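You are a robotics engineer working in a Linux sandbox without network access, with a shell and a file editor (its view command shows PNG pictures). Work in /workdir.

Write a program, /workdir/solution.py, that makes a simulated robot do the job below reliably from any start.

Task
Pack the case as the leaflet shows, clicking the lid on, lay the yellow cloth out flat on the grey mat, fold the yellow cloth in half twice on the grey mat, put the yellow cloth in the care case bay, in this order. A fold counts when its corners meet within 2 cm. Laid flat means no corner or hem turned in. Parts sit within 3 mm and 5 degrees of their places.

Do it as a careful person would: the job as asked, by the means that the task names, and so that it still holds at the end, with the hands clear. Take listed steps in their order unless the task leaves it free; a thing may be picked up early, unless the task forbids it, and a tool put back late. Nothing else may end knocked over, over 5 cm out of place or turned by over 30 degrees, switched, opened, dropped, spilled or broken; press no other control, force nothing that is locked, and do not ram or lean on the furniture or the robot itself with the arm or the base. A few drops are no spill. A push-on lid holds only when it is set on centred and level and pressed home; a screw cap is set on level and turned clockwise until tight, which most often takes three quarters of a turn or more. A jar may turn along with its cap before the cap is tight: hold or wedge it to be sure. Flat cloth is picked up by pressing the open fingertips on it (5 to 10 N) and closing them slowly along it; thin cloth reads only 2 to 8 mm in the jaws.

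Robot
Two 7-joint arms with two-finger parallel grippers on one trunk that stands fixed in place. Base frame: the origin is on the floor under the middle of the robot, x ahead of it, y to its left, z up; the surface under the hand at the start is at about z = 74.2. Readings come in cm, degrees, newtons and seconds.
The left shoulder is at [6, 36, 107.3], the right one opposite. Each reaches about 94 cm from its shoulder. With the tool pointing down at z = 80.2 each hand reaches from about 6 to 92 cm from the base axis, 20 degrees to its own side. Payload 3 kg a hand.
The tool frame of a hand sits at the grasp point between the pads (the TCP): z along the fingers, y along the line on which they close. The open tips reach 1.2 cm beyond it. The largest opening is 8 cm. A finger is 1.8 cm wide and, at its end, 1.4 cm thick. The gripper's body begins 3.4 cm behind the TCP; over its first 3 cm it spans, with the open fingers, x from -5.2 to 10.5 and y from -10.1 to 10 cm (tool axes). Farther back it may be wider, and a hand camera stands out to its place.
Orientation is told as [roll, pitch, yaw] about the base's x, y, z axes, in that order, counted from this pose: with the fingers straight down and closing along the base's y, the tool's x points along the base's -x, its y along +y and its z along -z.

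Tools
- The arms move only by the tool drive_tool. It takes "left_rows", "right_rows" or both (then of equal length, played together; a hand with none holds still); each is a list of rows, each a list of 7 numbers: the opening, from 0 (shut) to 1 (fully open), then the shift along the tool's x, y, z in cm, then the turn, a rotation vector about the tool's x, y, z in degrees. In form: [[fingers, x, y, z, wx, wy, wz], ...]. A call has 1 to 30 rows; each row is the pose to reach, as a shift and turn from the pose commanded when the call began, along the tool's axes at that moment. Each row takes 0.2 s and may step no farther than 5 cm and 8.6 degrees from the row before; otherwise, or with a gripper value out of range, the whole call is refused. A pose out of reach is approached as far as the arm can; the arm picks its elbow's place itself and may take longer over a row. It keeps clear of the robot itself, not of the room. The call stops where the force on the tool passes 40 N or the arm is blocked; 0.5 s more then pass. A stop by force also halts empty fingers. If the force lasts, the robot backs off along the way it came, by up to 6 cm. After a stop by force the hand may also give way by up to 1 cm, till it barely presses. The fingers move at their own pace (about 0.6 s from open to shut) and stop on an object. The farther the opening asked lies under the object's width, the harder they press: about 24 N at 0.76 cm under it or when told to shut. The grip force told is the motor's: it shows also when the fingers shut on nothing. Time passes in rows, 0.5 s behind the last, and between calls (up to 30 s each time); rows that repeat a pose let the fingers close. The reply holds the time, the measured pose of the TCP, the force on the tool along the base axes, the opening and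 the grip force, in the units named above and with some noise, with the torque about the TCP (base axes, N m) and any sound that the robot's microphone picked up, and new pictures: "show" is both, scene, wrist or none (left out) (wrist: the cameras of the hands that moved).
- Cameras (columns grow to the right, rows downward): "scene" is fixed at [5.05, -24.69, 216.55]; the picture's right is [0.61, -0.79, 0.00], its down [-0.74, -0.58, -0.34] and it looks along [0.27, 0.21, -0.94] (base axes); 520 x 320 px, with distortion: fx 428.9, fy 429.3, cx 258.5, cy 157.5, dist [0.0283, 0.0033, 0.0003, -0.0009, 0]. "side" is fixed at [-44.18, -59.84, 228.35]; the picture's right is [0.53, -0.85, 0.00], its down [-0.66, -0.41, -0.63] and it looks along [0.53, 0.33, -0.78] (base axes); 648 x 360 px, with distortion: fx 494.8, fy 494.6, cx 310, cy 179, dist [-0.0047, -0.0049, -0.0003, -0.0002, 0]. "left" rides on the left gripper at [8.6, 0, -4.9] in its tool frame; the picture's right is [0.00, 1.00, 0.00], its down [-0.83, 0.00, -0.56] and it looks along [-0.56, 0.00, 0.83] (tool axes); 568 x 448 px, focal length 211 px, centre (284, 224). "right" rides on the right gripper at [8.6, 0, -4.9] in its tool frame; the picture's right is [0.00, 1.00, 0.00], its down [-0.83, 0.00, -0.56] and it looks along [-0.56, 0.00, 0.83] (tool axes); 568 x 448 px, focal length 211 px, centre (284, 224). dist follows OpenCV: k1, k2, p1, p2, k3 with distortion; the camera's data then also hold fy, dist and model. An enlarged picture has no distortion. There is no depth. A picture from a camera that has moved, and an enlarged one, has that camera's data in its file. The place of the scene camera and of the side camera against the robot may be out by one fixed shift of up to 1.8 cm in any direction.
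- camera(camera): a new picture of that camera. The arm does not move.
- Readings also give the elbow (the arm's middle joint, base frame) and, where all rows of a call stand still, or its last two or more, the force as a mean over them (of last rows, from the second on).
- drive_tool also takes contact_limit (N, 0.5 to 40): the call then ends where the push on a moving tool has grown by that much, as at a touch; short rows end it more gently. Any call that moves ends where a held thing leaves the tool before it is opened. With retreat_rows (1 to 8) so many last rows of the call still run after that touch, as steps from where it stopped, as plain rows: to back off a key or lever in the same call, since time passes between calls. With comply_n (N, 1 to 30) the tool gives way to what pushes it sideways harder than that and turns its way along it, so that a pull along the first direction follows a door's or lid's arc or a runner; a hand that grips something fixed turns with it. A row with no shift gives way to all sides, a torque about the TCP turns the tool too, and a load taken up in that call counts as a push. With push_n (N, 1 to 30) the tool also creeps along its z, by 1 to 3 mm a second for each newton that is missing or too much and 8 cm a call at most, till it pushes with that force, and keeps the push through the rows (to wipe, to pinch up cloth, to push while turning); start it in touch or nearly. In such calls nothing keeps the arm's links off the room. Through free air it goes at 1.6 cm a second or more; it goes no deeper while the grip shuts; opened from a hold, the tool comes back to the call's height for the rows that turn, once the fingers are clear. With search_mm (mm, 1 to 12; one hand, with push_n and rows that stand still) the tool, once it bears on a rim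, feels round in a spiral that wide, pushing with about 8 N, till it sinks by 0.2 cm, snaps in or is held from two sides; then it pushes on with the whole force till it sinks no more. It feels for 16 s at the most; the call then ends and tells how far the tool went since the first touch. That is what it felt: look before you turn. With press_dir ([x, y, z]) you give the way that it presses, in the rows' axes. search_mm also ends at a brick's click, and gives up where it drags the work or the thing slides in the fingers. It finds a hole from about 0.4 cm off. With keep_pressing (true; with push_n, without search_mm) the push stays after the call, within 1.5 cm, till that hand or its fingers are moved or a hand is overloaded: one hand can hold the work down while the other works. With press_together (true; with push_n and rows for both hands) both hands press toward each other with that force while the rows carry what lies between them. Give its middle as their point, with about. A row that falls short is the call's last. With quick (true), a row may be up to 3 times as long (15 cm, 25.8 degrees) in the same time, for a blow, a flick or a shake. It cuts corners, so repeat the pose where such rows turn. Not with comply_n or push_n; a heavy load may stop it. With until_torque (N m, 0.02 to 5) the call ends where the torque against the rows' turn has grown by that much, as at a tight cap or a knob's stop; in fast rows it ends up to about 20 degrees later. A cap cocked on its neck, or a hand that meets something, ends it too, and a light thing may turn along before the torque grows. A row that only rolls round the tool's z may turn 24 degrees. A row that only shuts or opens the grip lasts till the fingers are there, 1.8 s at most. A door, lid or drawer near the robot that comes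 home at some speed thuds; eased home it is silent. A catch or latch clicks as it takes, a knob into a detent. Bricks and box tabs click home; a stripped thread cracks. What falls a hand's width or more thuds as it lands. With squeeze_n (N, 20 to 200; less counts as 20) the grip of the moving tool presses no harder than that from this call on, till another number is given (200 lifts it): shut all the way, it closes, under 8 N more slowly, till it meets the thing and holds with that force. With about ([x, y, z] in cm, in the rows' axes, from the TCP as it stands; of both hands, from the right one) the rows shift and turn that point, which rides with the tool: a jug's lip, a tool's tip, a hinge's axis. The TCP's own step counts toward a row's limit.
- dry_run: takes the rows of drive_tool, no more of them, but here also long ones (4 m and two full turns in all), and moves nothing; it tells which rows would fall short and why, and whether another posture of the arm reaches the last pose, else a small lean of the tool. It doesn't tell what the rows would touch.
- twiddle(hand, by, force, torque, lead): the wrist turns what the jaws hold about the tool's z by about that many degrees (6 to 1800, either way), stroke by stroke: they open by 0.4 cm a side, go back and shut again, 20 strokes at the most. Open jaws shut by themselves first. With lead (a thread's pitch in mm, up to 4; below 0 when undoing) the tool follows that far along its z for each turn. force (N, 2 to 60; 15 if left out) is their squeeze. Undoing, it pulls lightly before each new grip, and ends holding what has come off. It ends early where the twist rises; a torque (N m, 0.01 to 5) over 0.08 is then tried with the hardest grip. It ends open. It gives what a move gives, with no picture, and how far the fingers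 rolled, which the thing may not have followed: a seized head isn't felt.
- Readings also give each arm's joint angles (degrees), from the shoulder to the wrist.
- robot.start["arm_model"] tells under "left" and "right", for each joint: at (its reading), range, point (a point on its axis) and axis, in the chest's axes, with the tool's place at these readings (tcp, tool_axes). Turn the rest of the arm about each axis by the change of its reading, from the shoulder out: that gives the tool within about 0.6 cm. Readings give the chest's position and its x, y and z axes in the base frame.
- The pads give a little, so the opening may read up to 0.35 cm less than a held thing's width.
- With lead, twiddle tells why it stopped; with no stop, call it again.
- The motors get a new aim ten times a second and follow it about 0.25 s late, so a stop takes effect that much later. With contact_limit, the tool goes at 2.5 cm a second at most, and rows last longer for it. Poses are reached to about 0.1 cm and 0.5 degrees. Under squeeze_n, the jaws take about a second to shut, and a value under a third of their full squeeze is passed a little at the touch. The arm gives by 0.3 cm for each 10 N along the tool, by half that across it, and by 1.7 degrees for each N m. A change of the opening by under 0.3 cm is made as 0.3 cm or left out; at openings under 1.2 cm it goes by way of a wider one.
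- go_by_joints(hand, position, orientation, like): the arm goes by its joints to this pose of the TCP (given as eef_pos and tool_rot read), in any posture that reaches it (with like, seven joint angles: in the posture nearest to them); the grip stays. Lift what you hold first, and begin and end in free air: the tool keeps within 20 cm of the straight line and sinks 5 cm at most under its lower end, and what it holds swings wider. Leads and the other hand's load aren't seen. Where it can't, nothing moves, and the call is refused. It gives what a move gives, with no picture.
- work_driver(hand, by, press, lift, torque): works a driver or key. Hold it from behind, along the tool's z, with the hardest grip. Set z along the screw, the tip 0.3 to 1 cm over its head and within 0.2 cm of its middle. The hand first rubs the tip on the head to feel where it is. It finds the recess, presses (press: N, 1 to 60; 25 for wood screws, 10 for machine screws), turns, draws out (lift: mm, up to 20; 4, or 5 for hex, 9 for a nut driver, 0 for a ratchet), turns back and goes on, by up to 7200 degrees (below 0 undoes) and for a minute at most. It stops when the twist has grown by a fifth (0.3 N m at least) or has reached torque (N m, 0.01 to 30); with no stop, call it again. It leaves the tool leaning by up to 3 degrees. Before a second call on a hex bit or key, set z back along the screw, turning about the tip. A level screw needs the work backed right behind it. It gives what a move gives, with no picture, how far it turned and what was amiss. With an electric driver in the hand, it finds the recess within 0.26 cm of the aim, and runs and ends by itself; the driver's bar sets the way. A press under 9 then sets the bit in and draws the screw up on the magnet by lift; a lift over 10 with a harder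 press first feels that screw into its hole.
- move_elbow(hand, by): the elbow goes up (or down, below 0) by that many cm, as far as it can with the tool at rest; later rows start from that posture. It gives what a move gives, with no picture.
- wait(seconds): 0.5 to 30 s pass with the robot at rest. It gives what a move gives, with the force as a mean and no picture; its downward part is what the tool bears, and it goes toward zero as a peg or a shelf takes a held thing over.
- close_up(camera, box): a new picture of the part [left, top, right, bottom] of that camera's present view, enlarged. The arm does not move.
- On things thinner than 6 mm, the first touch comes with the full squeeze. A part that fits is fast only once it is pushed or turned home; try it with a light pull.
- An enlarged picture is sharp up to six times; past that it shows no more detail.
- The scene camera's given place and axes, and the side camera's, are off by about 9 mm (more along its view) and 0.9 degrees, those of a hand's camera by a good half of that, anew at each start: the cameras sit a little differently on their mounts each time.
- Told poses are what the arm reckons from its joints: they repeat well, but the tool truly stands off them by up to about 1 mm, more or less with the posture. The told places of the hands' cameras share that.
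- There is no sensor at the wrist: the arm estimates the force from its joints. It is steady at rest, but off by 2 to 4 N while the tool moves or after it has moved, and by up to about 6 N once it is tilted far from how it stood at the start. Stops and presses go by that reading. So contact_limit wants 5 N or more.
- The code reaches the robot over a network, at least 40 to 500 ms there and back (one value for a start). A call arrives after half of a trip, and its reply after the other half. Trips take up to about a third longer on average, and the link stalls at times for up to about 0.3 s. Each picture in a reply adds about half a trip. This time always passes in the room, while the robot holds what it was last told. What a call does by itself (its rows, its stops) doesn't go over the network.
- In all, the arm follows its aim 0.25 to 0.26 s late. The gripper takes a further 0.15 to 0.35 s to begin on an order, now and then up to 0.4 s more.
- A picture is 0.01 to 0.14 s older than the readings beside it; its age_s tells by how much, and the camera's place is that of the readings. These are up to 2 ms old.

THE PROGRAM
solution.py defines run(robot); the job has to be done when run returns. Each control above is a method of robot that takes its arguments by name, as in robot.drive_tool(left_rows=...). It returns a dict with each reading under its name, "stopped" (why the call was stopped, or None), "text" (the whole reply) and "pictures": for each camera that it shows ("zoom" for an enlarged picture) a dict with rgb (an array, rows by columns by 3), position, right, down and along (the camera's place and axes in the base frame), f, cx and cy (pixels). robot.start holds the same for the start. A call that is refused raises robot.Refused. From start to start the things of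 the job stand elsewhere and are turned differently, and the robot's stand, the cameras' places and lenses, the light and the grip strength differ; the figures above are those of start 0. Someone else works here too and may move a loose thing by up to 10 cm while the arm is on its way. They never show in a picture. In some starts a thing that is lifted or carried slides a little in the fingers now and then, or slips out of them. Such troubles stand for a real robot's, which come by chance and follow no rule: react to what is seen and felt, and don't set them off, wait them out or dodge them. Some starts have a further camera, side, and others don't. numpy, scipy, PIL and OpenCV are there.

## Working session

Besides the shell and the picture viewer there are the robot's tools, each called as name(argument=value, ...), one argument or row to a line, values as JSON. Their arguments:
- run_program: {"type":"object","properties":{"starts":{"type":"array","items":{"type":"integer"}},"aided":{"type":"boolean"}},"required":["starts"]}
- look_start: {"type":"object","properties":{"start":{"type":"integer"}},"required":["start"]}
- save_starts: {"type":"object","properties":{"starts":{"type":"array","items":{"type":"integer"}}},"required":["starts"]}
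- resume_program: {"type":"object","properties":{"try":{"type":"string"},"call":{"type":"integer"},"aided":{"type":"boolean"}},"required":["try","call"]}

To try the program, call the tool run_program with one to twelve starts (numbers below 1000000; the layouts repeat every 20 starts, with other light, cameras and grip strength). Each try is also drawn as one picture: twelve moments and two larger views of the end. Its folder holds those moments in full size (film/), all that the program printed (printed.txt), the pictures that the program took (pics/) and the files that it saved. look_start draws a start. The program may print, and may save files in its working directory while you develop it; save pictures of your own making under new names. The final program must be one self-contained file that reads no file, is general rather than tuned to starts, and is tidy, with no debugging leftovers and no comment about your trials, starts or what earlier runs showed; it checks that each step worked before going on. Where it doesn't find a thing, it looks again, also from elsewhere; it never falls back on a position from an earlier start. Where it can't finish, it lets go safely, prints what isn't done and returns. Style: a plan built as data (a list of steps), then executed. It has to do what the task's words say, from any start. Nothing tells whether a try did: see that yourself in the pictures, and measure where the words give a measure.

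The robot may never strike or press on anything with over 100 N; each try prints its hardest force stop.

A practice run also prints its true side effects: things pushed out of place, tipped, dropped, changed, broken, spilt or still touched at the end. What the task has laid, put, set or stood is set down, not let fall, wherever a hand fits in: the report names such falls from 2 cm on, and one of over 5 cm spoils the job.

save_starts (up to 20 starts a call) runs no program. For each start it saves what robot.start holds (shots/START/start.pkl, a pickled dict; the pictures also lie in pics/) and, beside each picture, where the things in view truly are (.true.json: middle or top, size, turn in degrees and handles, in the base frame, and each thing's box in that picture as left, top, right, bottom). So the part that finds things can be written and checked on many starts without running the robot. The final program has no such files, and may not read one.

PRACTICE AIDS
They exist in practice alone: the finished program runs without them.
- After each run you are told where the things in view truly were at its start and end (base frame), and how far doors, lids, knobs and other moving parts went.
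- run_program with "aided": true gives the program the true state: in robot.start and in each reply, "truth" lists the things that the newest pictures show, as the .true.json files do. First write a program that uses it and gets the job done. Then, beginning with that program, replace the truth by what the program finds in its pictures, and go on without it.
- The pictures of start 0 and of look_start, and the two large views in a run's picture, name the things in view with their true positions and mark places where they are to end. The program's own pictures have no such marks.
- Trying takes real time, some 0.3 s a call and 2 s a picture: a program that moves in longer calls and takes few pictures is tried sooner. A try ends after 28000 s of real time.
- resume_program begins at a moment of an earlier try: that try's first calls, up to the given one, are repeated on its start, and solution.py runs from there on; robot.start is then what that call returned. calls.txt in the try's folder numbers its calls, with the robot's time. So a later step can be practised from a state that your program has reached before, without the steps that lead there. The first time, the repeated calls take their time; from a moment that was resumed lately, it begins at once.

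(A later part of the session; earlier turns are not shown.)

```bash
cd /workdir; cat src/s00_head.py src/s30_cloth.py src/s60_cloth_hands.py
```

```text
"""Pack a care case, then lay out, fold and stow its cloth, with two arms.

All lengths are in cm and all angles in degrees, in the robot's base frame.
The hand cameras are calibrated on the mat first; everything else is found in their pictures.
"""
from dataclasses import dataclass
from functools import partial
from typing import Callable

import cv2
import numpy as np
from scipy import ndimage, optimize
from scipy.spatial.transform import Rotation

HANDS = ("left", "right")
UP = np.array([0.0, 0.0, 1.0])


class Trouble(Exception):
    """A step cannot be completed."""


# ---------------------------------------------------------------- the cloth as pictures show it

def yellowness(tones):
    """From 0 to 1: how far a colour lies from the table's, the mat's and the case's toward the cloth's."""
    return np.clip((-tones[..., 2] - 0.30) / 0.3, 0, 1) * (tones[..., 1] > 0.05) * (tones[..., 1] < 0.36)


def cloth_places(pictures, centre, z):
    """Places at height z, half a cm apart, of the largest patch that is yellow in all these pictures."""
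    grid = Grid(centre, 50, 2)
    votes = np.array([grid.view(p, z, yellowness(p.tones()).astype(np.float32)) for p in pictures])
    yellow = (np.nan_to_num(votes, nan=1).min(0) > 0.5) & np.isfinite(votes).any(0)
    labels, count = ndimage.label(ndimage.binary_opening(yellow))
    if not count:
        return np.zeros((0, 2))
    return grid.places()[labels == 1 + np.argmax(np.bincount(labels.ravel())[1:])]


@dataclass
class Tip:
    """A point of the cloth's outline: the way into the cloth, the angle there, and how crooked its two sides are."""
    xy: np.ndarray
    inward: np.ndarray
    angle: float
    crooked: float

    @property
    def flaw(self):
        """Under 1 for what looks like a corner of the cloth lying open."""
        return max(abs(self.angle - 89) / 13, self.crooked / 0.3)


class Outline:
    """The cloth's outline at height z, as places 0.2 cm apart, counterclockwise."""
    STEP = 0.2

    def __init__(self, picture, centre, z, half=30.0):
        self.grid = Grid(centre, half, 10)
        yellow = self.grid.view(picture, z, yellowness(picture.tones()).astype(np.float32))
        labels, count = ndimage.label(ndimage.binary_opening(np.nan_to_num(yellow) > 0.5, iterations=2))
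        if (labels > 0).sum() < 30 * self.grid.density ** 2:
            raise Trouble("the cloth is not in the picture")
        self.mask = ndimage.binary_fill_holes(labels == 1 + np.argmax(np.bincount(labels.ravel())[1:]))
        self.area = self.mask.sum() / self.grid.density ** 2
        self.centre = self.grid.places(ndimage.center_of_mass(self.mask))
        unseen = np.isnan(yellow)
        unseen[[0, -1]] = unseen[:, [0, -1]] = True
        self.whole = not (ndimage.binary_dilation(self.mask, iterations=4) & unseen).any()
        contour = max(cv2.findContours(self.mask.astype(np.uint8), cv2.RETR_EXTERNAL, cv2.CHAIN_APPROX_NONE)[0], key=len)
        points = ndimage.gaussian_filter1d(self.grid.places(contour[:, 0, ::-1]), 1.5, axis=0, mode="wrap")
        if np.sum(points[:, 0] * np.roll(points[:, 1], -1) - points[:, 1] * np.roll(points[:, 0], -1)) < 0:
            points = points[::-1]
        run = np.r_[0, np.cumsum(np.linalg.norm(points - np.roll(points, -1, 0), axis=1))]
        marks = np.arange(0, run[-1], self.STEP)
        self.points = np.stack([np.interp(marks, run[:-1], column, period=run[-1]) for column in points.T], 1)

    def stretch(self, index, start, end):
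        """The outline from `start` to `end` cm beyond this point."""
        return self.points[(index + np.arange(round(start / self.STEP), round(end / self.STEP) + 1)) % len(self.points)]

    def nearest(self, xy):
        return int(np.argmin(np.linalg.norm(self.points - xy, axis=1)))

    def tip(self, index, side=4.0):
        sides = [self.stretch(index, -side, -0.8)[::-1], self.stretch(index, 0.8, side)]
        ways = [unit(np.polyfit(np.arange(len(points)), points, 1)[0]) for points in sides]
        crooked = max(np.ptp(points @ left_of(way)) for points, way in zip(sides, ways))
        angle = (bearing(ways[0]) - bearing(ways[1])) % 360
        return Tip(self.points[index], heading(bearing(ways[1]) + angle / 2), angle, crooked)

    def edge(self, xy, half=3.5):
        """The point of the outline's straightened course next to xy, and the way into the cloth there."""
        points = self.stretch(self.nearest(xy), -half, half)
        way, middle = unit(np.polyfit(np.arange(len(points)), points, 1)[0]), points.mean(0)
        return middle + way * ((xy - middle) @ way), left_of(way)

    def box(self):
        """The middle and the direction of the smallest rectangle around the outline."""
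        middle, _, yaw = cv2.minAreaRect(self.points.astype(np.float32))
        return Frame(np.array(middle), wrap(yaw, 90.0))

    def size(self):
        """The sides of that rectangle, along x and along y."""
        return np.ptp(self.box().local(self.points), axis=0)

    def apex(self, guess, signs):
        """Where two hems would meet, and by how much the outline falls short of that.

        They run along the axes of the frame `guess` and end near its origin; `signs` gives the quadrant in which they point.
        """
        local = guess.local(self.points) * signs
        hems = [local[(np.abs(local[:, 1 - axis] + 6) < 2.5) & (local[:, axis] > -3.5), axis] for axis in (0, 1)]
        offsets = np.array([np.median(hem) if len(hem) else 3.0 for hem in hems])
        return guess.world(*offsets * signs), (offsets.sum() - local.sum(1).max()) / np.sqrt(2)

    def corners(self):
        """The outermost points toward near right, far right, far left and near left, taking the outline as a box."""
        yaw = self.box().yaw
        return [self.tip(int(np.argmax(self.points @ heading(yaw + slant)))) for slant in (-135, -45, 45, 135)]

    def bend(self, first, second):
        """How far the outline strays from the straight line on its way from one tip to the next."""
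        start = self.nearest(first.xy)
        points = self.stretch(start, 0, (self.nearest(second.xy) - start) % len(self.points) * self.STEP)
        return float(np.abs((points - first.xy) @ left_of(unit(second.xy - first.xy))).max())

    def tips(self):
        """The points where the outline turns sharply."""
        reach = round(2.0 / self.STEP)
        before, after = self.points - np.roll(self.points, reach, 0), np.roll(self.points, -reach, 0) - self.points
        turning = np.degrees(np.arctan2(before[:, 0] * after[:, 1] - before[:, 1] * after[:, 0], (before * after).sum(1)))
        sharp = (turning > 35) & (turning == ndimage.maximum_filter1d(turning, 2 * reach + 1, mode="wrap"))
        return [self.tip(index) for index in np.flatnonzero(sharp)]


def bared_width(picture, hem, inward, z):
    """How much of the lower layer shows beside the upper one's hem, a faint line; None if there is no such line."""
    step = 0.025
    along, into = np.arange(-4.0, 4.0, step), np.arange(-0.6, 2.6, step)
    points = at(hem + along[:, None, None] * left_of(inward) + into[:, None] * inward, z)
    yellow = np.nan_to_num(picture.colours(points, yellowness(picture.tones()).astype(np.float32)))
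    depth = into - into[0] - ndimage.gaussian_filter1d((1 - yellow).sum(1) * step, 4)[:, None]
    bright = np.log(np.nan_to_num(picture.colours(points)[..., :2].sum(-1), nan=200) + 1)
    sharp, soft = (ndimage.gaussian_filter(bright, (5, width), order=(0, 1)) for width in (0.9, 2.5))
    line = np.clip((sharp - soft) / (np.median(np.abs(sharp - soft)) + 1e-6), -3, 8) * (depth > 0.2)
    score, total = np.zeros(len(into)), np.zeros(len(into))
    for row, depths in zip(line[::8], depth[::8]):
        options = np.stack([np.roll(score, shift) - abs(shift) for shift in (-1, 0, 1)])
        score, total = options.max(0) + row, total[(np.arange(len(into)) + 1 - options.argmax(0)) % len(into)] + depths
    rows = len(line[::8])
    note("      line", score.max() / rows, total[np.argmax(score)] / rows)
    return total[np.argmax(score)] / rows if score.max() > 2.8 * rows else None

# ---------------------------------------------------------------- the job: handling cloth

CLOTH_SIDE = 29.4
GATHER = 5.0  # opening from which the fingers gather flat cloth


def tilted(place, axis, degrees):
    """The pose leant about a level axis through the TCP."""
    axes = turn(degrees * at(axis, 0.0)) @ attitude(*place[3:])
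    roll, pitch, yaw = Rotation.from_matrix(axes @ attitude()).as_euler("xyz", degrees=True)
    return pose(place, place[2], place[3] + wrap(yaw - place[3]), pitch, roll)


class Draper:
    """Looks at the cloth, and pinches, slides, carries and lays it."""

    def __init__(self, bench):
        self.bench, self.rig = bench, bench.rig
        self.last_seen = None  # where to look for the cloth first
        self.outline = None    # as of the last survey
        self.slack = 0.0       # how much closer together than planned the hands carry it, after it was drawn taut

    # looking

    def outline_from(self, hand, centre, height, radius, yaw=0.0, pitch=24.0):
        bench = self.bench
        picture = bench.view(hand, at(centre, bench.table), height, yaw, pitch, radius, straight_down=True)
        outline = Outline(picture, centre, bench.floor_at(centre) + 0.2, radius + 10)
        shown(picture, outline)
        return outline

    def survey(self, radius=26.0):
        """The cloth's whole outline, from right above it."""
        bench = self.bench
        others = [bench.mat.world(2.0, left) for left in (30, 0, -28)]
        centre = others.pop(0) if self.last_seen is None else self.last_seen
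        outline = None
        for attempt in range(7):
            hand = "left" if centre[1] > bench.mat.origin[1] + 12 else "right"
            try:
                outline = self.outline_from(hand, centre, 43, radius, -40 * SIDE[hand] * (attempt // 2 % 2), 18.0)
            except Trouble:
                if not others:
                    break
                centre = others.pop(0)
            else:
                if outline.whole and np.linalg.norm(outline.centre - centre) < 7:
                    break
                centre = outline.centre
            radius = 36.0
        if outline is None:
            raise Trouble("the cloth was not found")
        self.last_seen, self.outline = outline.centre, outline
        return outline

    # poses

    def aloft(self, hand, xy, height, yaw, splay=0.0):
        """The pose this high over the mat, as upright as the arm's reach allows, or splayed to the hand's own side."""
        z = self.bench.mat_top + height
        place = tilted(pose(xy, z, yaw), (-SIDE[hand], 0.0), splay)
        wrist = place[:3] - WRIST * attitude(*place[3:])[:, 2]
        outward = wrist[:2] - self.rig.shoulder[hand]
        distance = np.linalg.norm(outward)
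        reach = np.sqrt((REACH + 1) ** 2 - max(wrist[2] - self.rig.shoulder_height, 12) ** 2)
        lean = np.arcsin(np.clip((np.clip(distance, NEAREST, reach) - distance) / WRIST, -0.8, 0.8))
        return tilted(place, left_of(unit(outward)), np.degrees(lean))

    def touching(self, hand, xy, yaw, pitch=None):
        """The pose with both fingertips on the surface at xy; by default as upright as the arm's reach allows."""
        pitch = np.clip(self.rig.lean(hand, xy, yaw), -30, 35) if pitch is None else pitch
        slant = np.radians(pitch)
        return pose(xy, self.bench.floor_at(xy) + TIP * np.cos(slant) + 0.9 * abs(np.sin(slant)), yaw, pitch)

    def can_touch(self, hand, xy, yaw):
        """Whether the hand gets there, clear of the case's walls and of the parts in it."""
        bench, rig = self.bench, self.rig
        here = Frame(np.asarray(xy[:2]), yaw)
        ahead, aside = np.abs(here.local(bench.case_walls())).T
        near = [min(gap_to_box(here.local(foot), part.radius, (-3.6, 3.6), (-10.1, 10.1)),
                    gap_to_box(here.local(foot), part.radius, (-10.5, 5.2), (-3.5, 3.5)))
                for part, foot in bench.feet.items() if foot[2] + part.height > bench.floor_at(xy) + 4.2]
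        return (-30 < rig.lean(hand, xy, yaw) < 35 and abs(yaw - rig.easy_yaw(hand, xy)) < 150 and min(near, default=9) > 0.2
                and not np.any((ahead < 1.5) & (aside < GATHER / 2 + 2.2)))

    def straddles(self, touch, opening):
        """Whether the edge of the mat runs between the fingers, where they would snag on it."""
        tips = Frame(touch[:2], touch[3]).world(np.array([-0.9, 0.9, -0.9, 0.9]), (opening / 2 + 1.4) * np.array([-1, -1, 1, 1]))
        return len(set(np.abs(self.bench.mat.local(tips)).max(1) < MAT_SIDE / 2)) > 1

    # handling

    def press(self, touches, opening):
        """Sets the fingertips down in these poses, lightly. False if a hand does not get there."""
        bench, rig = self.bench, self.rig
        for hand, touch in touches.items():
            rig.opening[hand] = opening
            hover = raised(touch, bench.table + 12)
            if np.abs(rig.pose(hand) - hover)[[0, 1, 3]].max() > 8:
                if len(touches) == 1:
                    bench.give_room(hand, hover)
                else:
                    hover = self.aloft(hand, touch[:2] + [0, 8 * SIDE[hand]], 12, touch[3])
                bench.fly(hand, hover)
        for hand, touch in touches.items():
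            rig.go(hand, raised(touch, rig.pose(hand)[2]), raised(touch, touch[2] + 1.8))
        if any(np.linalg.norm((rig.pose(hand) - touch)[:3]) > 4.5 for hand, touch in touches.items()):
            note("press: not there")
            return False
        rig.move({hand: [raised(touch, touch[2] + 0.35)] for hand, touch in touches.items()}, step=0.3, rest=1, contact_limit=8)
        rig.play({hand: [rig.pose(hand)] * 5 for hand in touches}, push_n=4)
        note("press", *[(hand[0], touch[[0, 1, 3, 4]], (rig.pose(hand) - touch)[:3], rig.force(hand)[2]) for hand, touch in touches.items()])
        return True

    def rise(self, hands, by, **options):
        self.rig.move({hand: [raised(self.rig.pose(hand), self.rig.pose(hand)[2] + by)] for hand in hands}, **options)

    def step_aside(self, hands):
        for hand in sorted(hands, key=SIDE.get):
            self.rig.go(hand, self.rig.pose(hand) + pose((0, 14 * SIDE[hand]), 6))

    def holds(self):
        """Whether the cloth is still in all hands that had it."""
        lost = {hand for hand in self.bench.holding if self.rig.width(hand) < 0.1}
        if lost:
            note("CLOTH LOST", lost, [self.rig.pose(hand)[:3] for hand in lost])
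            self.rig.set_opening(lost, 2.0)
        self.bench.holding -= lost
        return not lost

    def pinch(self, touches, opening=GATHER, anchor=np.zeros(2), push=7, least=None):
        """Presses the open fingertips on the cloth and closes them along it. True if all these hands then hold it.

        The finger toward a unit `anchor` keeps its place, and the other one does the gathering; a longer one draws it that way.
        `least` gives, for hands that need several layers, the thickness that shows that they have them.
        """
        rig = self.rig
        if not self.press(touches, opening):
            return False
        rig.close_along(touches, [*np.linspace(opening, 1.3, max(7, int(1.5 * opening))), 1.3, 1.3], anchor, push_n=push)
        dev_gathered(self, touches, opening)
        for hand in touches:
            rig.opening[hand] = 0.0
        rig.move({hand: [rig.pose(hand) + pose(0.45 * anchor / max(np.linalg.norm(anchor), 1), 0.12)] for hand in touches}, rest=4)
        self.rise(touches, 0.8, step=1.0, rest=2)
        rig.play({hand: [rig.pose(hand)] * 2 for hand in touches})
        note("pinch", [(hand, rig.width(hand)) for hand in touches]); cloth_note("   pinched")
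        self.bench.holding |= set(touches)
        return self.holds() and all(rig.width(hand) > (least or {}).get(hand, 0.13) for hand in touches)

    def unpinch(self, opening=GATHER):
        """Undoes a pinch on the spot: the fingertips smooth the gathered cloth out again."""
        hands = list(self.bench.holding)
        if hands:
            self.rise(hands, -0.8, step=0.4)
            self.rig.close_along(hands, [*np.linspace(1.3, opening, 7), opening], push_n=5)
            self.release(hands, opening)

    def slide(self, touches, *strokes, opening=0.0):
        """Presses the fingertips on the cloth and draws its top layer along; each stroke gives the places to go to."""
        rig = self.rig
        if not self.press(touches, opening):
            return
        for ends in strokes:
            for _ in range(2):
                if not rig.move({hand: [np.r_[ends[hand], rig.pose(hand)[2:]]] for hand in touches}, step=0.7, rest=1, push_n=5):
                    break
        self.rise(touches, 6.0, step=2.5)

    def carry(self, *stations, step=3.0):
        """Takes the hands that hold the cloth through these stations. False once one of them has lost it."""
        for station in stations:
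            middle = np.mean(list(station.values()), 0)
            for _ in range(3):
                paths = {hand: [place + pose(self.slack / 2 * unit((middle - place)[:2]), 0.0) if len(station) > 1 else place]
                         for hand, place in station.items()}
                stopped = self.rig.move(paths, step=step, smooth=True, rest=1)
                if not self.holds():
                    return False
                if not stopped:
                    break
                self.slack += 2.0 * ("force" in stopped)
        return True

    def drape(self, station, length, drag=3.0, low=TIP + 1.0):
        """Lets the cloth hang, and lays it down trailing behind the hands.

        `station(short, height)` gives the hands' poses that far short of where they end.
        `length` is how far the cloth hangs below the TCP.
        """
        run = length - 2.2 + drag
        if not self.carry(station(run, length + 3.5)):
            return False
        self.rig.play({hand: [self.rig.pose(hand)] * 3 for hand in self.bench.holding})
        cloth_note("   hung"); note("   ", [(self.rig.width(h), self.rig.force(h)) for h in self.bench.holding])
        return self.carry(station(run - 2.0, length), station(4.0, low + 3.0), station(0.0, low), step=2.5)

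    def release(self, hands=None, opening=4.0):
        hands = list(self.bench.holding if hands is None else hands)
        high = {hand: [raised(self.rig.pose(hand), self.bench.table + 4)] for hand in hands
                if self.rig.pose(hand)[2] > self.bench.table + 5}
        if high:
            self.rig.move(high, step=2.5, rest=1)
        if hands:
            self.rig.set_opening(hands, opening)
            self.bench.holding -= set(hands)
            self.rise(hands, 8.0, step=2.0)
        self.slack = 0.0
```

```bash
cd /workdir; cat src/s70_spread.py
```

```text
# ---------------------------------------------------------------- the job: laying the cloth out flat

INSET = 2.4  # how far from its tip a corner is pinched
# Ways to pinch a corner: (inset, opening, turn of the jaws from closing along the diagonal).
PINCHES = ((INSET, GATHER, 0.0), (3.0, 4.4, -45.0), (3.0, 4.6, 0.0), (3.4, 4.6, -90.0), (3.0, 4.4, 45.0))
ROOM_FOR_TWO = -21.0  # right of this y, the left hand does not fit in before the right one


@dataclass
class Hem:
    """A side of the cloth's outline: its end for each hand, the way along x that it faces when held, and its flaw."""
    ends: dict
    way: int
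    flaw: float

    @property
    def askew(self):
        return wrap(bearing(self.ends["left"].xy - self.ends["right"].xy) - 90)

    def outward(self, hand):
        """The bearing in which this hand's corner points."""
        return self.askew + bearing([self.way, SIDE[hand]])


class Spreader:
    """Opens the cloth up and lays it out on the mat.

    Cloth that is drawn over the table trails its farthest corner, flat and alone. That gives one corner;
    held there and near the opposite one, it trails a neighbouring one. Held by two neighbours, it is laid out and smoothed.
    """

    def __init__(self, draper):
        self.draper, self.bench, self.rig = draper, draper.bench, draper.rig
        self.chance = np.random.default_rng(0)
        self.setbacks = 0
        self.twist = {"left": -90.0, "right": 90.0}  # each hand's yaw less the bearing in which the held corner points

    @property
    def middle(self):
        """Where the middle of the flat cloth belongs: on the mat, a little away from the case."""
        return self.bench.mat.world(0.0, 1.2)

    @property
    def open_ground(self):
        """A place beside the case and before the leaflet that both hands reach well."""
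        x, y = self.bench.mat.origin
        return np.array([np.clip(50, x - 10, x + 4), np.clip(-2, y + 10, y + 20)])

    # judging

    def lies_flat(self, outline):
        """Whether the outline is a square on the mat, with whole corners and straight hems."""
        corners = outline.corners()
        pairs = list(zip(corners, corners[1:] + corners[:1]))
        sides = [np.linalg.norm(a.xy - b.xy) for a, b in pairs]
        bends = [outline.bend(a, b) for a, b in pairs]
        out = np.abs(self.bench.mat.local([corner.xy for corner in corners])).max()
        note("flat?", outline.area, np.array(sides), np.array([c.flaw for c in corners]), np.array(bends), out)
        return (outline.whole and outline.area > 0.98 * CLOTH_SIDE ** 2 and min(sides) > CLOTH_SIDE - 1.5
                and max(corner.flaw for corner in corners) < 2 and max(bends) < 1 and out < MAT_SIDE / 2 - 0.1)

    @staticmethod
    def hems(outline):
        """The right, far, left and near side. One that is straight and of full length, with a clean corner, has little flaw."""
        corners, hems = outline.corners(), []
        for first, second in zip(corners, corners[1:] + corners[:1]):
            way = 1 if (second.xy - first.xy) @ heading(135) > 0 else -1
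            right, left = (first, second)[::way]
            flaw = (min(first.flaw, second.flaw) + max(first.flaw, second.flaw) / 5 + outline.bend(first, second) / 3
                    + abs(np.linalg.norm(first.xy - second.xy) - CLOTH_SIDE + 1) / 6)
            hems.append(Hem({"left": left, "right": right}, way, flaw))
        return hems

    def can_take(self, hem):
        left, right = (hem.ends[hand].xy[1] for hand in HANDS)
        return ((left > right + 15 or left > max(right - 7, ROOM_FOR_TWO))
                and all(self.pinches(hand, hem.ends[hand].xy, hem.outward(hand)) for hand in HANDS))

    def ears(self, outline):
        """The corners that fall short as seen from outside: (hand, place, shortfall, whether it does so from above too)."""
        box, z, found = outline.box(), self.bench.mat_top + 0.15, []
        for signs in np.array([(-1, -1), (1, -1), (1, 1), (-1, 1)]):
            hand = "left" if signs[1] > 0 else "right"
            guess = box.world(*signs * (outline.size() / 2 - 0.4))
            picture = self.bench.view(hand, at(guess, z), 24, -90 * SIDE[hand], 0, 10)
            apex, short = Outline(picture, guess, z, 11).apex(Frame(guess, box.yaw), signs)
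            if short > 0.9: show_top(picture, apex, 'ear %.1f' % short, 8, marks=[apex])
            note("curl", apex, short, true_corner(apex))
            if short > 1.2:
                found.append((hand, apex, short, outline.apex(Frame(guess, box.yaw), signs)[1] > 0.8))
        return found

    # steps

    def pinches(self, hand, tip, outward, later=None):
        """The ways in which the hand can pinch a tip that points along the bearing `outward`: (pose, opening).

        The jaws stand so that the wrist is at ease when the tip points along the bearing `later`.
        """
        later = 70 * SIDE[hand] if later is None else later
        at_ease = self.rig.easy_yaw(hand, self.middle + [0, 12 * SIDE[hand]])
        ways = []
        for inset, opening, swing in PINCHES:
            xy = tip - inset * heading(outward)
            twists = sorted((SIDE[hand] * swing + side for side in (-90, 90)), key=lambda twist: abs(wrap(later + twist - at_ease)))
            yaws = self.rig.wrist_yaw(hand, xy, outward + np.array(twists))
            ways += [(self.draper.touching(hand, xy, yaw), opening) for yaw in yaws if self.draper.can_touch(hand, xy, yaw)][:1]
        return [way for way in ways if not self.draper.straddles(*way)] or ways

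    def take(self, hand, tip, outward, later=None, skip=0, on_outline=True):
        """Pinches the cloth by a tip. Flat cloth may slide under a finger, so it tries one way after the other."""
        for attempt in range(skip, 4 + skip):
            ways = self.pinches(hand, tip, outward, later)
            if not ways:
                break
            touch, opening = ways[attempt % len(ways)]
            self.twist[hand] = touch[3] - outward
            note("   take", hand, wrap(self.twist[hand]), true_corner(tip))
            if self.draper.pinch({hand: touch}, opening):
                return True
            self.draper.release([hand], 2.0)
            if on_outline:
                tip = self.find_again(hand, tip, outward)
        return False

    def find_again(self, hand, tip, outward):
        """Where a tip lies after a pinch has shifted it, as the hand above it sees it."""
        z = self.bench.floor_at(tip) + 0.3
        try:
            points = Outline(self.rig.look(hand, at(tip, z), 9), tip, z, 10).points
        except Trouble:
            return tip
        near = points[np.linalg.norm(points - tip, axis=1) < 4.0]
        return near[np.argmax(near @ heading(outward))] if len(near) else tip

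    def take_likeliest_corner(self, outline):
        """Pinches the tip of the heap that looks most like a corner, with the left hand if that reaches it."""
        tips = [(min(tip.flaw, 3.0), tip.xy, bearing(-tip.inward)) for tip in outline.tips()] + [(4.0, outline.centre, 0.0)]
        choices = [(flaw + self.chance.uniform(0, self.setbacks) + 10 * (hand == "right"), hand, xy, outward)
                   for flaw, xy, outward in tips for hand in HANDS if self.pinches(hand, xy, outward)]
        if not choices:
            raise Trouble("the cloth lies out of reach")
        return self.take(*min(choices, key=lambda choice: choice[0])[1:], skip=1)

    def yaw_for(self, hand, xy, outward):
        """The yaw at which the held corner points along the bearing `outward`, or else against it."""
        yaw = self.rig.wrist_yaw(hand, xy, outward + self.twist[hand])
        return yaw if abs(yaw - self.rig.easy_yaw(hand, xy)) < 130 else self.rig.wrist_yaw(hand, xy, yaw, 180)

    def trail_out(self, hand):
        """Hangs the cloth from one hand and lays it along the open ground, toward the left."""
        draper = self.draper
        end = self.open_ground + [0, 24 if hand == "left" else 20]
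        yaw = self.yaw_for(hand, end, 90.0) if hand == "left" else 60.0
        self.bench.give_room(hand, end - [0, 45 * (hand == "left")])
        start = self.rig.pose(hand)
        draper.last_seen = start[:2]
        if not draper.carry({hand: draper.aloft(hand, start[:2], max(start[2] - self.bench.mat_top, 30), start[3])}):
            return False
        draper.last_seen = self.open_ground + [0, 10]
        return (draper.drape(lambda short, height: {hand: draper.aloft(hand, end - [0, short], height, yaw)}, 40, 5, 4.0)
                and draper.carry({hand: draper.aloft(hand, end - [0, 2.5], 3.5, yaw, 20.0 * (hand == "left"))}))

    @staticmethod
    def trailing_corner(outline, way):
        """The point that reaches farthest along the bearing `way`, and the bearing in which it points."""
        tip = outline.tip(int(np.argmax(outline.points @ heading(way))))
        note("trailing", tip.xy, tip.angle, tip.crooked, true_corner(tip.xy))
        return tip.xy, way + np.clip(wrap(bearing(-tip.inward) - way), -50, 50)

    def look_behind(self, expected, yaw):
        """The outline of the trailing end, as the free right hand sees it; None if there is no cloth."""
        try:
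            return self.draper.outline_from("right", expected, 27, 17, yaw)
        except Trouble:
            return None

    def take_across(self):
        """With the cloth in one hand: gets a corner into the left hand, and a hem near the opposite corner into the right."""
        draper, rig = self.draper, self.rig
        for _ in range(4):
            hand, = self.bench.holding
            if not self.trail_out(hand):
                return False
            outline = self.look_behind(self.open_ground - [0, 11], 30) if hand == "left" else None
            if outline:
                corner, outward = self.trailing_corner(outline, -90)
                note("   length", np.linalg.norm(corner - rig.pose("left")[:2]))
                if 28.7 < np.linalg.norm(corner - rig.pose("left")[:2]) < 37:
                    hems = [outline.edge(outline.stretch(outline.nearest(corner), way, way)[0], 2.5) for way in (-6.5, 6.5)]
                    hem, inward = max(hems, key=lambda side: side[1][1])
                    outward += wrap(bearing(-inward) - outward) / 2
                    return self.take("right", hem + 1.6 * inward + INSET * heading(outward), outward, on_outline=False)
            draper.release()
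            if not self.take("left", *self.trailing_corner(draper.survey(), -90)):
                return False
        return False

    def take_neighbour(self):
        """Lays the cloth down toward the robot, and moves the right hand's hold to the corner that then trails."""
        draper, rig = self.draper, self.rig
        span = np.linalg.norm((rig.pose("left") - rig.pose("right"))[:2]) + 0.5
        end = np.array([max(self.bench.mat.origin[0] - 16, 33), self.open_ground[1]])
        if not self.lay(end, -1, span, 25.0, 3.0, 0.0):
            return False
        draper.release(["right"])
        if not draper.carry({"left": draper.aloft("left", rig.pose("left")[:2] + [1.0, -1.0], 3.0, rig.pose("left")[3], 12.0)}):
            return False
        outline = self.look_behind(end + [19, -3], 45)
        if not outline:
            return False
        corner, outward = self.trailing_corner(outline, 0)
        note("   apart", np.linalg.norm(corner - rig.pose("left")[:2]))
        return 19 < np.linalg.norm(corner - rig.pose("left")[:2]) < 30 and self.take("right", corner, outward, skip=1)

    def lay(self, end, way, span, length, drag, toe):
        """Hangs the cloth between both hands, turns it to face along x and lays it down, the hands ending beside `end`.

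        `toe` is how far the held corners point ahead rather than sideways.
        """
        draper, splay = self.draper, 7.0
        now = {hand: self.rig.pose(hand) for hand in HANDS}
        ends = {hand: end + [0, SIDE[hand] * span / 2] for hand in HANDS}
        yaws = {hand: self.yaw_for(hand, ends[hand], SIDE[hand] * (90 - toe * way)) for hand in HANDS}
        middle, askew = (now["left"] + now["right"])[:2] / 2, wrap(bearing(now["left"] - now["right"]) - 90)

        def turned(part):
            centre = middle + part * (end - [way * (length + drag - 2.2), 0] - middle)
            return {hand: draper.aloft(hand, centre + SIDE[hand] * span / 2 * heading(90 + (1 - part) * askew),
                                       18 + np.sqrt(part) * (length - 14.5), now[hand][3] + part * (yaws[hand] - now[hand][3]), splay)
                    for hand in HANDS}

        def station(short, height):
            return {hand: draper.aloft(hand, ends[hand] - [way * short, 0], height, yaws[hand], splay * (height > 4)) for hand in HANDS}

        draper.last_seen = end - [way * length / 2, 0]
        parts = np.linspace(0, 1, 1 + int(abs(askew) / 30), endpoint=False)
        return draper.carry(*map(turned, parts)) and draper.drape(station, length, drag)

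    def lay_out(self, middle, way, span):
        """Lays the cloth, held by two neighbouring corners, out around this place."""
        return self.lay(middle + [13.0 if way > 0 else -13.5, 0], way, span, CLOTH_SIDE - 2.0, 4.5, 45.0)

    def open_up(self, outline):
        """From any heap to the cloth lying roughly open, where both hands get at all its hems. False if a step fails."""
        return (self.take_likeliest_corner(outline) and self.take_across() and self.take_neighbour()
                and self.lay_out(np.maximum(self.middle, [0, ROOM_FOR_TWO + 13.5]), 1, 22.7))

    def lay_again(self, hem, way):
        """Takes the cloth by the corners of one hem and lays it out on the mat; against the hem's own way, it turns over."""
        if not all(self.take(hand, hem.ends[hand].xy, hem.outward(hand), bearing([way, SIDE[hand]])) for hand in HANDS):
            return False
        return self.lay_out(self.middle, way, max(np.linalg.norm((self.rig.pose("left") - self.rig.pose("right"))[:2]) - 0.5, 22.0))

    def smooth(self, hem, beyond):
        """Draws the corners of one hem apart, and to `beyond` past their places. The opposite hem unrolls behind."""
        inset, way = 1.9, hem.way
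        ends = {hand: self.middle + (CLOTH_SIDE / 2 - inset) * np.array([way, SIDE[hand]]) + [way * beyond, 0.3 * SIDE[hand]]
                for hand in HANDS}
        starts = {hand: tip.xy - inset * np.array([way, SIDE[hand]]) for hand, tip in hem.ends.items()}
        for hand in HANDS:
            ends[hand][0] = way * max(way * ends[hand][0], way * starts[hand][0] + 1.0)
        pitch = {hand: max((self.rig.lean(hand, xy[hand], 0.0) for xy in (starts, ends)), key=abs) for hand in HANDS}
        self.draper.slide({hand: self.draper.touching(hand, starts[hand], 0.0, pitch[hand]) for hand in HANDS}, ends)
        self.draper.last_seen = self.middle

    def mend(self, hand, apex, short, tucked, outward):
        """Opens out a corner, with the jaws in line with its diagonal."""
        rig, spot = self.rig, apex - 1.5 * outward
        yaws = [yaw for yaw in rig.wrist_yaw(hand, apex, bearing(outward) + np.array([-90, 90])) if self.draper.can_touch(hand, spot, yaw)]
        if yaws and short < 4.5:
            yaw = min(yaws, key=lambda yaw: abs(yaw - rig.easy_yaw(hand, apex)))
            (self.untuck if tucked else self.uncurl)(hand, apex, short, outward, yaw, rig.lean(hand, spot, yaw))
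        cloth_note("   mended %s" % tucked)

    def untuck(self, hand, apex, short, outward, yaw, pitch):
        """Rubs a corner that is tucked under inward, so that the mat holds its tip back and it unrolls, and out again."""
        start = apex - (short - 0.3) * outward
        self.draper.slide({hand: self.draper.touching(hand, start, yaw, pitch)},
                          {hand: start - (2 * short + 1.5) * outward}, {hand: start})

    def uncurl(self, hand, apex, short, outward, yaw, pitch):
        """Sweeps a corner that stands up outward, and bends it back."""
        draper, rig = self.draper, self.rig
        start, end = (draper.touching(hand, apex - inset * outward, yaw, pitch) + pose((0, 0), 0.4)
                      for inset in (3.6 + 2 * max(short, 1.7), 2.3))
        rig.opening[hand] = 3.4
        self.bench.give_room(hand, start)
        if self.bench.fly(hand, raised(start, self.bench.table + 5)):
            rig.go(hand, start, end, step=0.8, rest=1)
            rig.play({hand: [rig.pose(hand)] * 5}, push_n=4)
            rig.close_along([hand], [*np.linspace(3.4, 1.3, 5), 0.7, 0.7, 0.7], push_n=7)
            rig.close_along([hand], [*np.linspace(1.3, 3.6, 5), 3.6, 3.6], push_n=7)
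            draper.rise([hand], 6.0, step=2.5)

    def put_down(self):
        """After a step that failed: lays down what is still held, and lets go."""
        if len(self.bench.holding) == 1 and self.rig.pose(*self.bench.holding)[2] > self.bench.table + 6:
            self.trail_out(*self.bench.holding)
        self.draper.release()

    def finish(self):
        """Smooths cloth that lies roughly open on the mat. True once it lies flat."""
        draper = self.draper
        way, smoothed, uncurled = 0, 0, 0
        while True:
            outline = draper.survey()
            share = outline.area / CLOTH_SIDE ** 2
            _, far, _, near = hems = self.hems(outline)
            cloth_note("spread"); note("   hem", np.array([h.flaw for h in hems]), share, smoothed, uncurled)
            if (share < min(0.82 + 0.03 * smoothed, 0.93) or abs(outline.box().yaw) > 20
                    or (np.abs(outline.centre - self.middle) > [8, 4]).any()):
                return False
            nearly_flat = smoothed > 1 and share > 0.97
            ears = self.ears(outline) if nearly_flat else []
            if nearly_flat and not ears and self.lies_flat(outline):
                return True
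            if ears and uncurled < 2:
                for hand, apex, short, tucked in ears:
                    self.mend(hand, apex, short, tucked, unit(apex - outline.centre))
                uncurled += 1
            elif smoothed < 5:
                way = -way or min(far, near, key=lambda hem: hem.flaw).way
                self.smooth(far if way > 0 else near, 3.0 if not smoothed or ears or share < 0.955 else 0.0)
                smoothed, uncurled = smoothed + 1, min(uncurled, 1)
            else:
                return False

    def spread(self):
        """Lays the cloth out flat on the mat."""
        laid_again = 0
        for _ in range(7):
            self.put_down()
            if self.finish():
                return
            outline = self.draper.outline
            share = outline.area / CLOTH_SIDE ** 2
            hems = [hem for hem in self.hems(outline) if hem.flaw < 2.4 and self.can_take(hem)]
            if hems and share > 0.42 and laid_again < 3:
                hem = min(hems, key=lambda hem: hem.flaw + abs(hem.askew) / 200)
                tucked_under = share > 0.96 and np.linalg.norm(outline.centre - self.middle) < 4
                note("lay again", hem.askew, hem.way, hem.flaw, tucked_under)
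                laid_again, done = laid_again + 1, self.lay_again(hem, -hem.way if tucked_under else hem.way)
            else:
                note("open up")
                laid_again, done = 0, self.open_up(outline)
            if not done: note("step failed")
            self.setbacks += not done
        raise Trouble("the cloth could not be laid out flat")
```

```bash
cd /workdir; cat src/s80_fold.py src/s90_plan.py
```

```text
# ---------------------------------------------------------------- the job: folding and stowing the cloth

SPLAY = {"left": 28.0, "right": 8.0}    # for the second fold the hands lean outward, and press with the heels of their fingertips
COVER = {"left": 0.05, "right": -0.8}   # how far these stand within the strip's edges; the folded edge spreads when pressed
WIDE_GATHER = 7.0                       # two layers are stiffer than one, and need more room to buckle


class Folder:
    """Folds the cloth by lifting it along its middle line and laying it down with both halves trailing."""

    def __init__(self, draper):
        self.draper, self.bench, self.rig = draper, draper.bench, draper.rig

    def measure(self, size, less, more, fill):
        """The cloth's outline, which has to be a full rectangle of about this size along x and y."""
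        outline = self.draper.survey(max(size) / 2 + 6)
        excess = outline.size() - size
        dims(outline, "measure")
        note("   excess", excess, outline.area / np.prod(outline.size()))
        if not (outline.whole and -less < excess.min() and excess.max() < more and outline.area > fill * np.prod(outline.size())):
            raise Trouble("the corners of the cloth do not meet")
        return outline

    def carry(self, stations, step):
        """Takes the cloth through these stations in one sweep."""
        self.rig.move({hand: [station[hand] for station in stations] for hand in stations[0]}, step=step, smooth=True, rest=2)
        if not self.draper.holds():
            raise Trouble("the cloth slipped out of the fingers")

    def hoist(self, height, splay):
        """The station straight above the hands."""
        return {hand: self.draper.aloft(hand, self.rig.pose(hand)[:2], height, self.rig.pose(hand)[3], splay[hand]) for hand in HANDS}

    def topple(self, way, by, opening):
        """Loosens the pinched ridge, tips it over along `way` so that the fold lies flat, and lets go."""
        hands = list(self.bench.holding)
        self.rig.close_along(hands, [0.9] * 3)
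        self.rig.move({hand: [self.rig.pose(hand) + pose(by * way, 0.0)] for hand in hands}, step=1.0, smooth=True, rest=2)
        cloth_note("   toppled")
        self.draper.release(opening=opening)

    def fold_line(self, end, way, yaws, splay):
        """Gives `station(short, height)`: the hands' poses with the line between them that far short of `end`."""
        apart = (self.rig.pose("left") - self.rig.pose("right"))[:2]
        offset = left_of(way) * np.sign(apart @ left_of(way)) * np.linalg.norm(apart) / 2
        self.draper.last_seen = end - way * CLOTH_SIDE / 4
        return lambda short, height: {
            hand: self.draper.aloft(hand, end - short * way + SIDE[hand] * offset, height, yaws[hand], splay[hand])
            for hand in HANDS}

    def fold_once(self):
        """Folds the flat cloth to a strip that runs along x, open to the left."""
        draper, outline = self.draper, self.draper.outline
        near_right, far_right, far_left, near_left = (corner.xy for corner in outline.corners())
        touches = {}
        for hand, ends in (("left", near_right + near_left), ("right", far_right + far_left)):
            edge, inward = outline.edge(ends / 2)
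            touches[hand] = draper.touching(hand, edge + 1.3 * inward, wrap(bearing(inward), 180))
        if not draper.pinch(touches):
            draper.unpinch()
            raise Trouble("the cloth could not be pinched")
        level = dict.fromkeys(HANDS, 0.0)
        station = self.fold_line(self.bench.mat.world(0.0, -2.5), heading(-90), level, level)
        if not (draper.carry(station(CLOTH_SIDE / 3, 10.0)) and draper.drape(station, CLOTH_SIDE / 2)):
            raise Trouble("the cloth slipped out of the fingers")
        cloth_note("   laid")
        draper.release()
        draper.step_aside(HANDS)
        self.measure([CLOTH_SIDE, CLOTH_SIDE / 2], 0.8, 1.5, 0.9)

    def edge_from_close(self, hand, xy, inward):
        """The exact place of the strip's edge next to xy, and the picture that shows it."""
        z = self.bench.mat_top + 0.15
        picture = self.bench.view(hand, at(xy, z), 13, bearing(inward), 10, 6, straight_down=True)
        show_top(picture, xy, 'edge', 5)
        return Outline(picture, xy, z, 8).edge(xy)[0], picture

    def bare_lower_hem(self, hem, inward, enough):
        """Fingertips drag only the layer that they touch, so the upper hem is slid a little off the lower one."""
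        draper = self.draper
        spring, bared, shift = 0.3, 0.0, 0.0
        for attempt in range(4):
            before, (hem, picture) = hem, self.edge_from_close("left", hem, inward)
            seen = bared_width(picture, hem, inward, self.bench.mat_top + 0.15)
            bared = max(bared + shift - spring - (hem - before) @ inward, 0.0) if seen is None else seen
            if not attempt and seen is None:
                bared = 0.0
            cloth_note("   bared %.2f %.2f" % (shift, bared))
            if bared > enough or attempt == 3:
                break
            shift, start = enough + 0.2 - bared + spring + 0.25 * (not bared), hem + (2.6 + bared) * inward
            draper.slide({"left": draper.touching("left", start, bearing(inward))}, {"left": start + shift * inward}, opening=GATHER)
        return hem

    def pinch_strip(self, outline):
        """Pinches both layers at either end of the strip's short middle line."""
        draper = self.draper
        _, _, far_left, near_left = (corner.xy for corner in outline.corners())
        lead = unit(near_left - far_left)  # the far half comes to lie lowest, and takes the longer way round the fold
        hem, inward = outline.edge((near_left + far_left) / 2 + 0.42 * lead)
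        back, across = outline.edge(hem + CLOTH_SIDE / 2 * left_of(lead) + 0.1 * lead)
        for enough in (0.58, 0.95):
            hem = self.bare_lower_hem(hem, inward, enough)
            back, _ = self.edge_from_close("right", back, across)
            draper.step_aside(["right"])
            touches = {}
            for hand, edge, way in (("left", hem, inward), ("right", back, across)):
                slant = np.radians(SPLAY[hand])
                heel = 0.9 * np.cos(slant) - TIP * np.sin(slant)
                touches[hand] = draper.touching(hand, edge + (COVER[hand] + heel) * way, bearing(way), -SPLAY[hand])
            if draper.pinch(touches, WIDE_GATHER, push=8, least={"left": 0.26}):
                return
            draper.unpinch(WIDE_GATHER)
            draper.step_aside(HANDS)
        raise Trouble("the strip could not be pinched")

    def fold_again(self):
        """Folds the strip to a packet that is open toward the robot and to the left."""
        self.pinch_strip(self.draper.outline)
        x, y = self.bench.mat.origin
        ahead, aside = self.rig.shoulder["right"]
        end = np.clip(x + 4, 52, ahead + np.sqrt((REACH - 1.5) ** 2 - (y + 7 - aside) ** 2) - 3.0)
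        station = self.fold_line(np.array([end, y + 7]), heading(0), {"left": -90, "right": 90}, SPLAY)
        hang, drag = 13.2, min(8.0, end - 47)
        self.carry([self.hoist(hang + 4, SPLAY)], 2.0)
        self.carry([station(hang + drag, hang + 4)], 2.5)
        cloth_note("   hung")
        self.carry([station(hang * (1 - np.sin(angle)) + drag * (1 - 2 * angle / np.pi), 2.4 + (hang - 2.4) * np.cos(angle))
                    for angle in np.radians(np.arange(0, 91, 15))], 2.0)
        cloth_note("   laid")
        self.topple(heading(0), 3.0, 4.0)
        dev_packet(self)
        self.measure([CLOTH_SIDE / 2] * 2, 1.0, 1.4, 0.93)

    def pinch_spine(self, outline):
        """Pinches all four layers at the middle of the second fold. Gives the bearing in which that edge faces, or None.

        The inner finger draws the top layer away from the fold, which then curls up instead of buckling.
        """
        opening = 3.5
        _, far_right, far_left, _ = (corner.xy for corner in outline.corners())
        edge, inward = outline.edge((far_right + far_left) / 2)
        touch = self.draper.touching("right", edge + 1.25 * inward, self.rig.wrist_yaw("right", edge, bearing(inward) - 90))
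        if self.draper.pinch({"right": tilted(touch, left_of(inward), -3.0)}, opening, 1.6 * inward, 5, {"right": 0.22}):
            return bearing(left_of(far_right - far_left))
        self.draper.release(["right"], opening)
        return None

    def tow(self, facing):
        """Draws the packet round over the mat, across the wall of the case and into the bay, always spine first."""
        case, start = self.bench.case, self.rig.pose("right")
        entry = case.yaw - 90

        def bend(xy, first, last, radius):
            centre = xy + radius * heading(first + 90)
            return [(centre - radius * heading(way + 90), way) for way in np.linspace(first, last, int(abs(last - first) / 10) + 2)]

        def station(xy, way):
            height = np.interp(case.local(xy)[1], [-4.5, 2, 8, 15, 23], [2.8, 5.6, 7.5, 7.5, 2.4])
            return {"right": self.draper.aloft("right", xy, height, start[3] + way - facing)}

        across = entry - 62
        about = bend(start[:2], facing, across, -4.0)
        excess = case.local(bend(about[-1][0], across, entry, 6.0)[-1][0])[0] - BAY_MIDDLE
        back = bend(about[-1][0] + max(excess, 0) / np.sin(np.radians(entry - across)) * heading(across), across, entry, 6.0)
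        inside = [(case.world(BAY_MIDDLE, left), entry) for left in np.linspace(case.local(back[-1][0])[1], -4.5, 13)[1:]]
        for leg in (about, back, inside):
            self.draper.last_seen = leg[-1][0] - 6 * heading(leg[-1][1])
            self.carry([station(*place) for place in leg], 1.5)
            cloth_note("   towed")
        self.topple(heading(entry), 2.0, 2.0)

    def stow(self):
        """Puts the packet into the bay, and sees that it lies there as it was folded."""
        self.bench.follow_case()
        for _ in range(3):
            facing = self.pinch_spine(self.measure([CLOTH_SIDE / 2] * 2, 1.2, 1.5, 0.92))
            if facing is not None:
                break
        else:
            raise Trouble("the folded cloth could not be pinched")
        self.tow(facing)
        ahead, left = self.bench.case.local(self.measure([CLOTH_SIDE / 2] * 2, 1.4, 1.6, 0.91).points).T
        note("in bay", ahead.min(), ahead.max(), left.min(), left.max())
        if ahead.min() < -CASE_LENGTH / 2 or ahead.max() > RACK_EDGE + 0.5 or np.abs(left).max() > CASE_WIDTH / 2:
            raise Trouble("the cloth does not lie within the bay")


# ---------------------------------------------------------------- the plan

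SETBACKS_ALLOWED = 6


@dataclass
class Step:
    """One step of the job. Its action checks its own result and raises Trouble if that is not right."""
    goal: str
    action: Callable
    back_to: str = None  # the goal of the step from which the work is then taken up again


def make_plan(bench):
    packer, draper = Packer(bench), Draper(bench)
    spreader, folder = Spreader(draper), Folder(draper)
    lay_flat = "lay the cloth out flat on the mat"
    return [
        Step("find the mat and calibrate the cameras", bench.get_bearings),
        Step("find the case", bench.locate_case),
        Step("find the parts", packer.survey),
        *(Step(f"pack the {part.name}", partial(packer.pack, part)) for part in PARTS),
        Step(lay_flat, spreader.spread, lay_flat),
        Step("fold the cloth in half", folder.fold_once, lay_flat),
        Step("fold the cloth in half again", folder.fold_again, lay_flat),
        Step("put the cloth in the bay", folder.stow, lay_flat),
    ]


def run(robot):
    bench = Bench(robot)
    plan = make_plan(bench)
    goals = [step.goal for step in plan]
    index, setbacks = 0, 0
    while index < len(plan):
        step = plan[index]
        try:
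            step.action()
            note("DONE", step.goal); dev_step(bench, step)
            index += 1
        except (Trouble, robot.Refused) as trouble:
            print(f"Could not {step.goal}: {trouble}.")
            note("TROUBLE", step.goal, trouble)
            setbacks += 1
            if step.back_to is None or setbacks > SETBACKS_ALLOWED:
                break
            index = goals.index(step.back_to)
    bench.let_go()
    print("Not done: " + "; ".join(goals[index:]) + "." if goals[index:] else "The job is done.")
```

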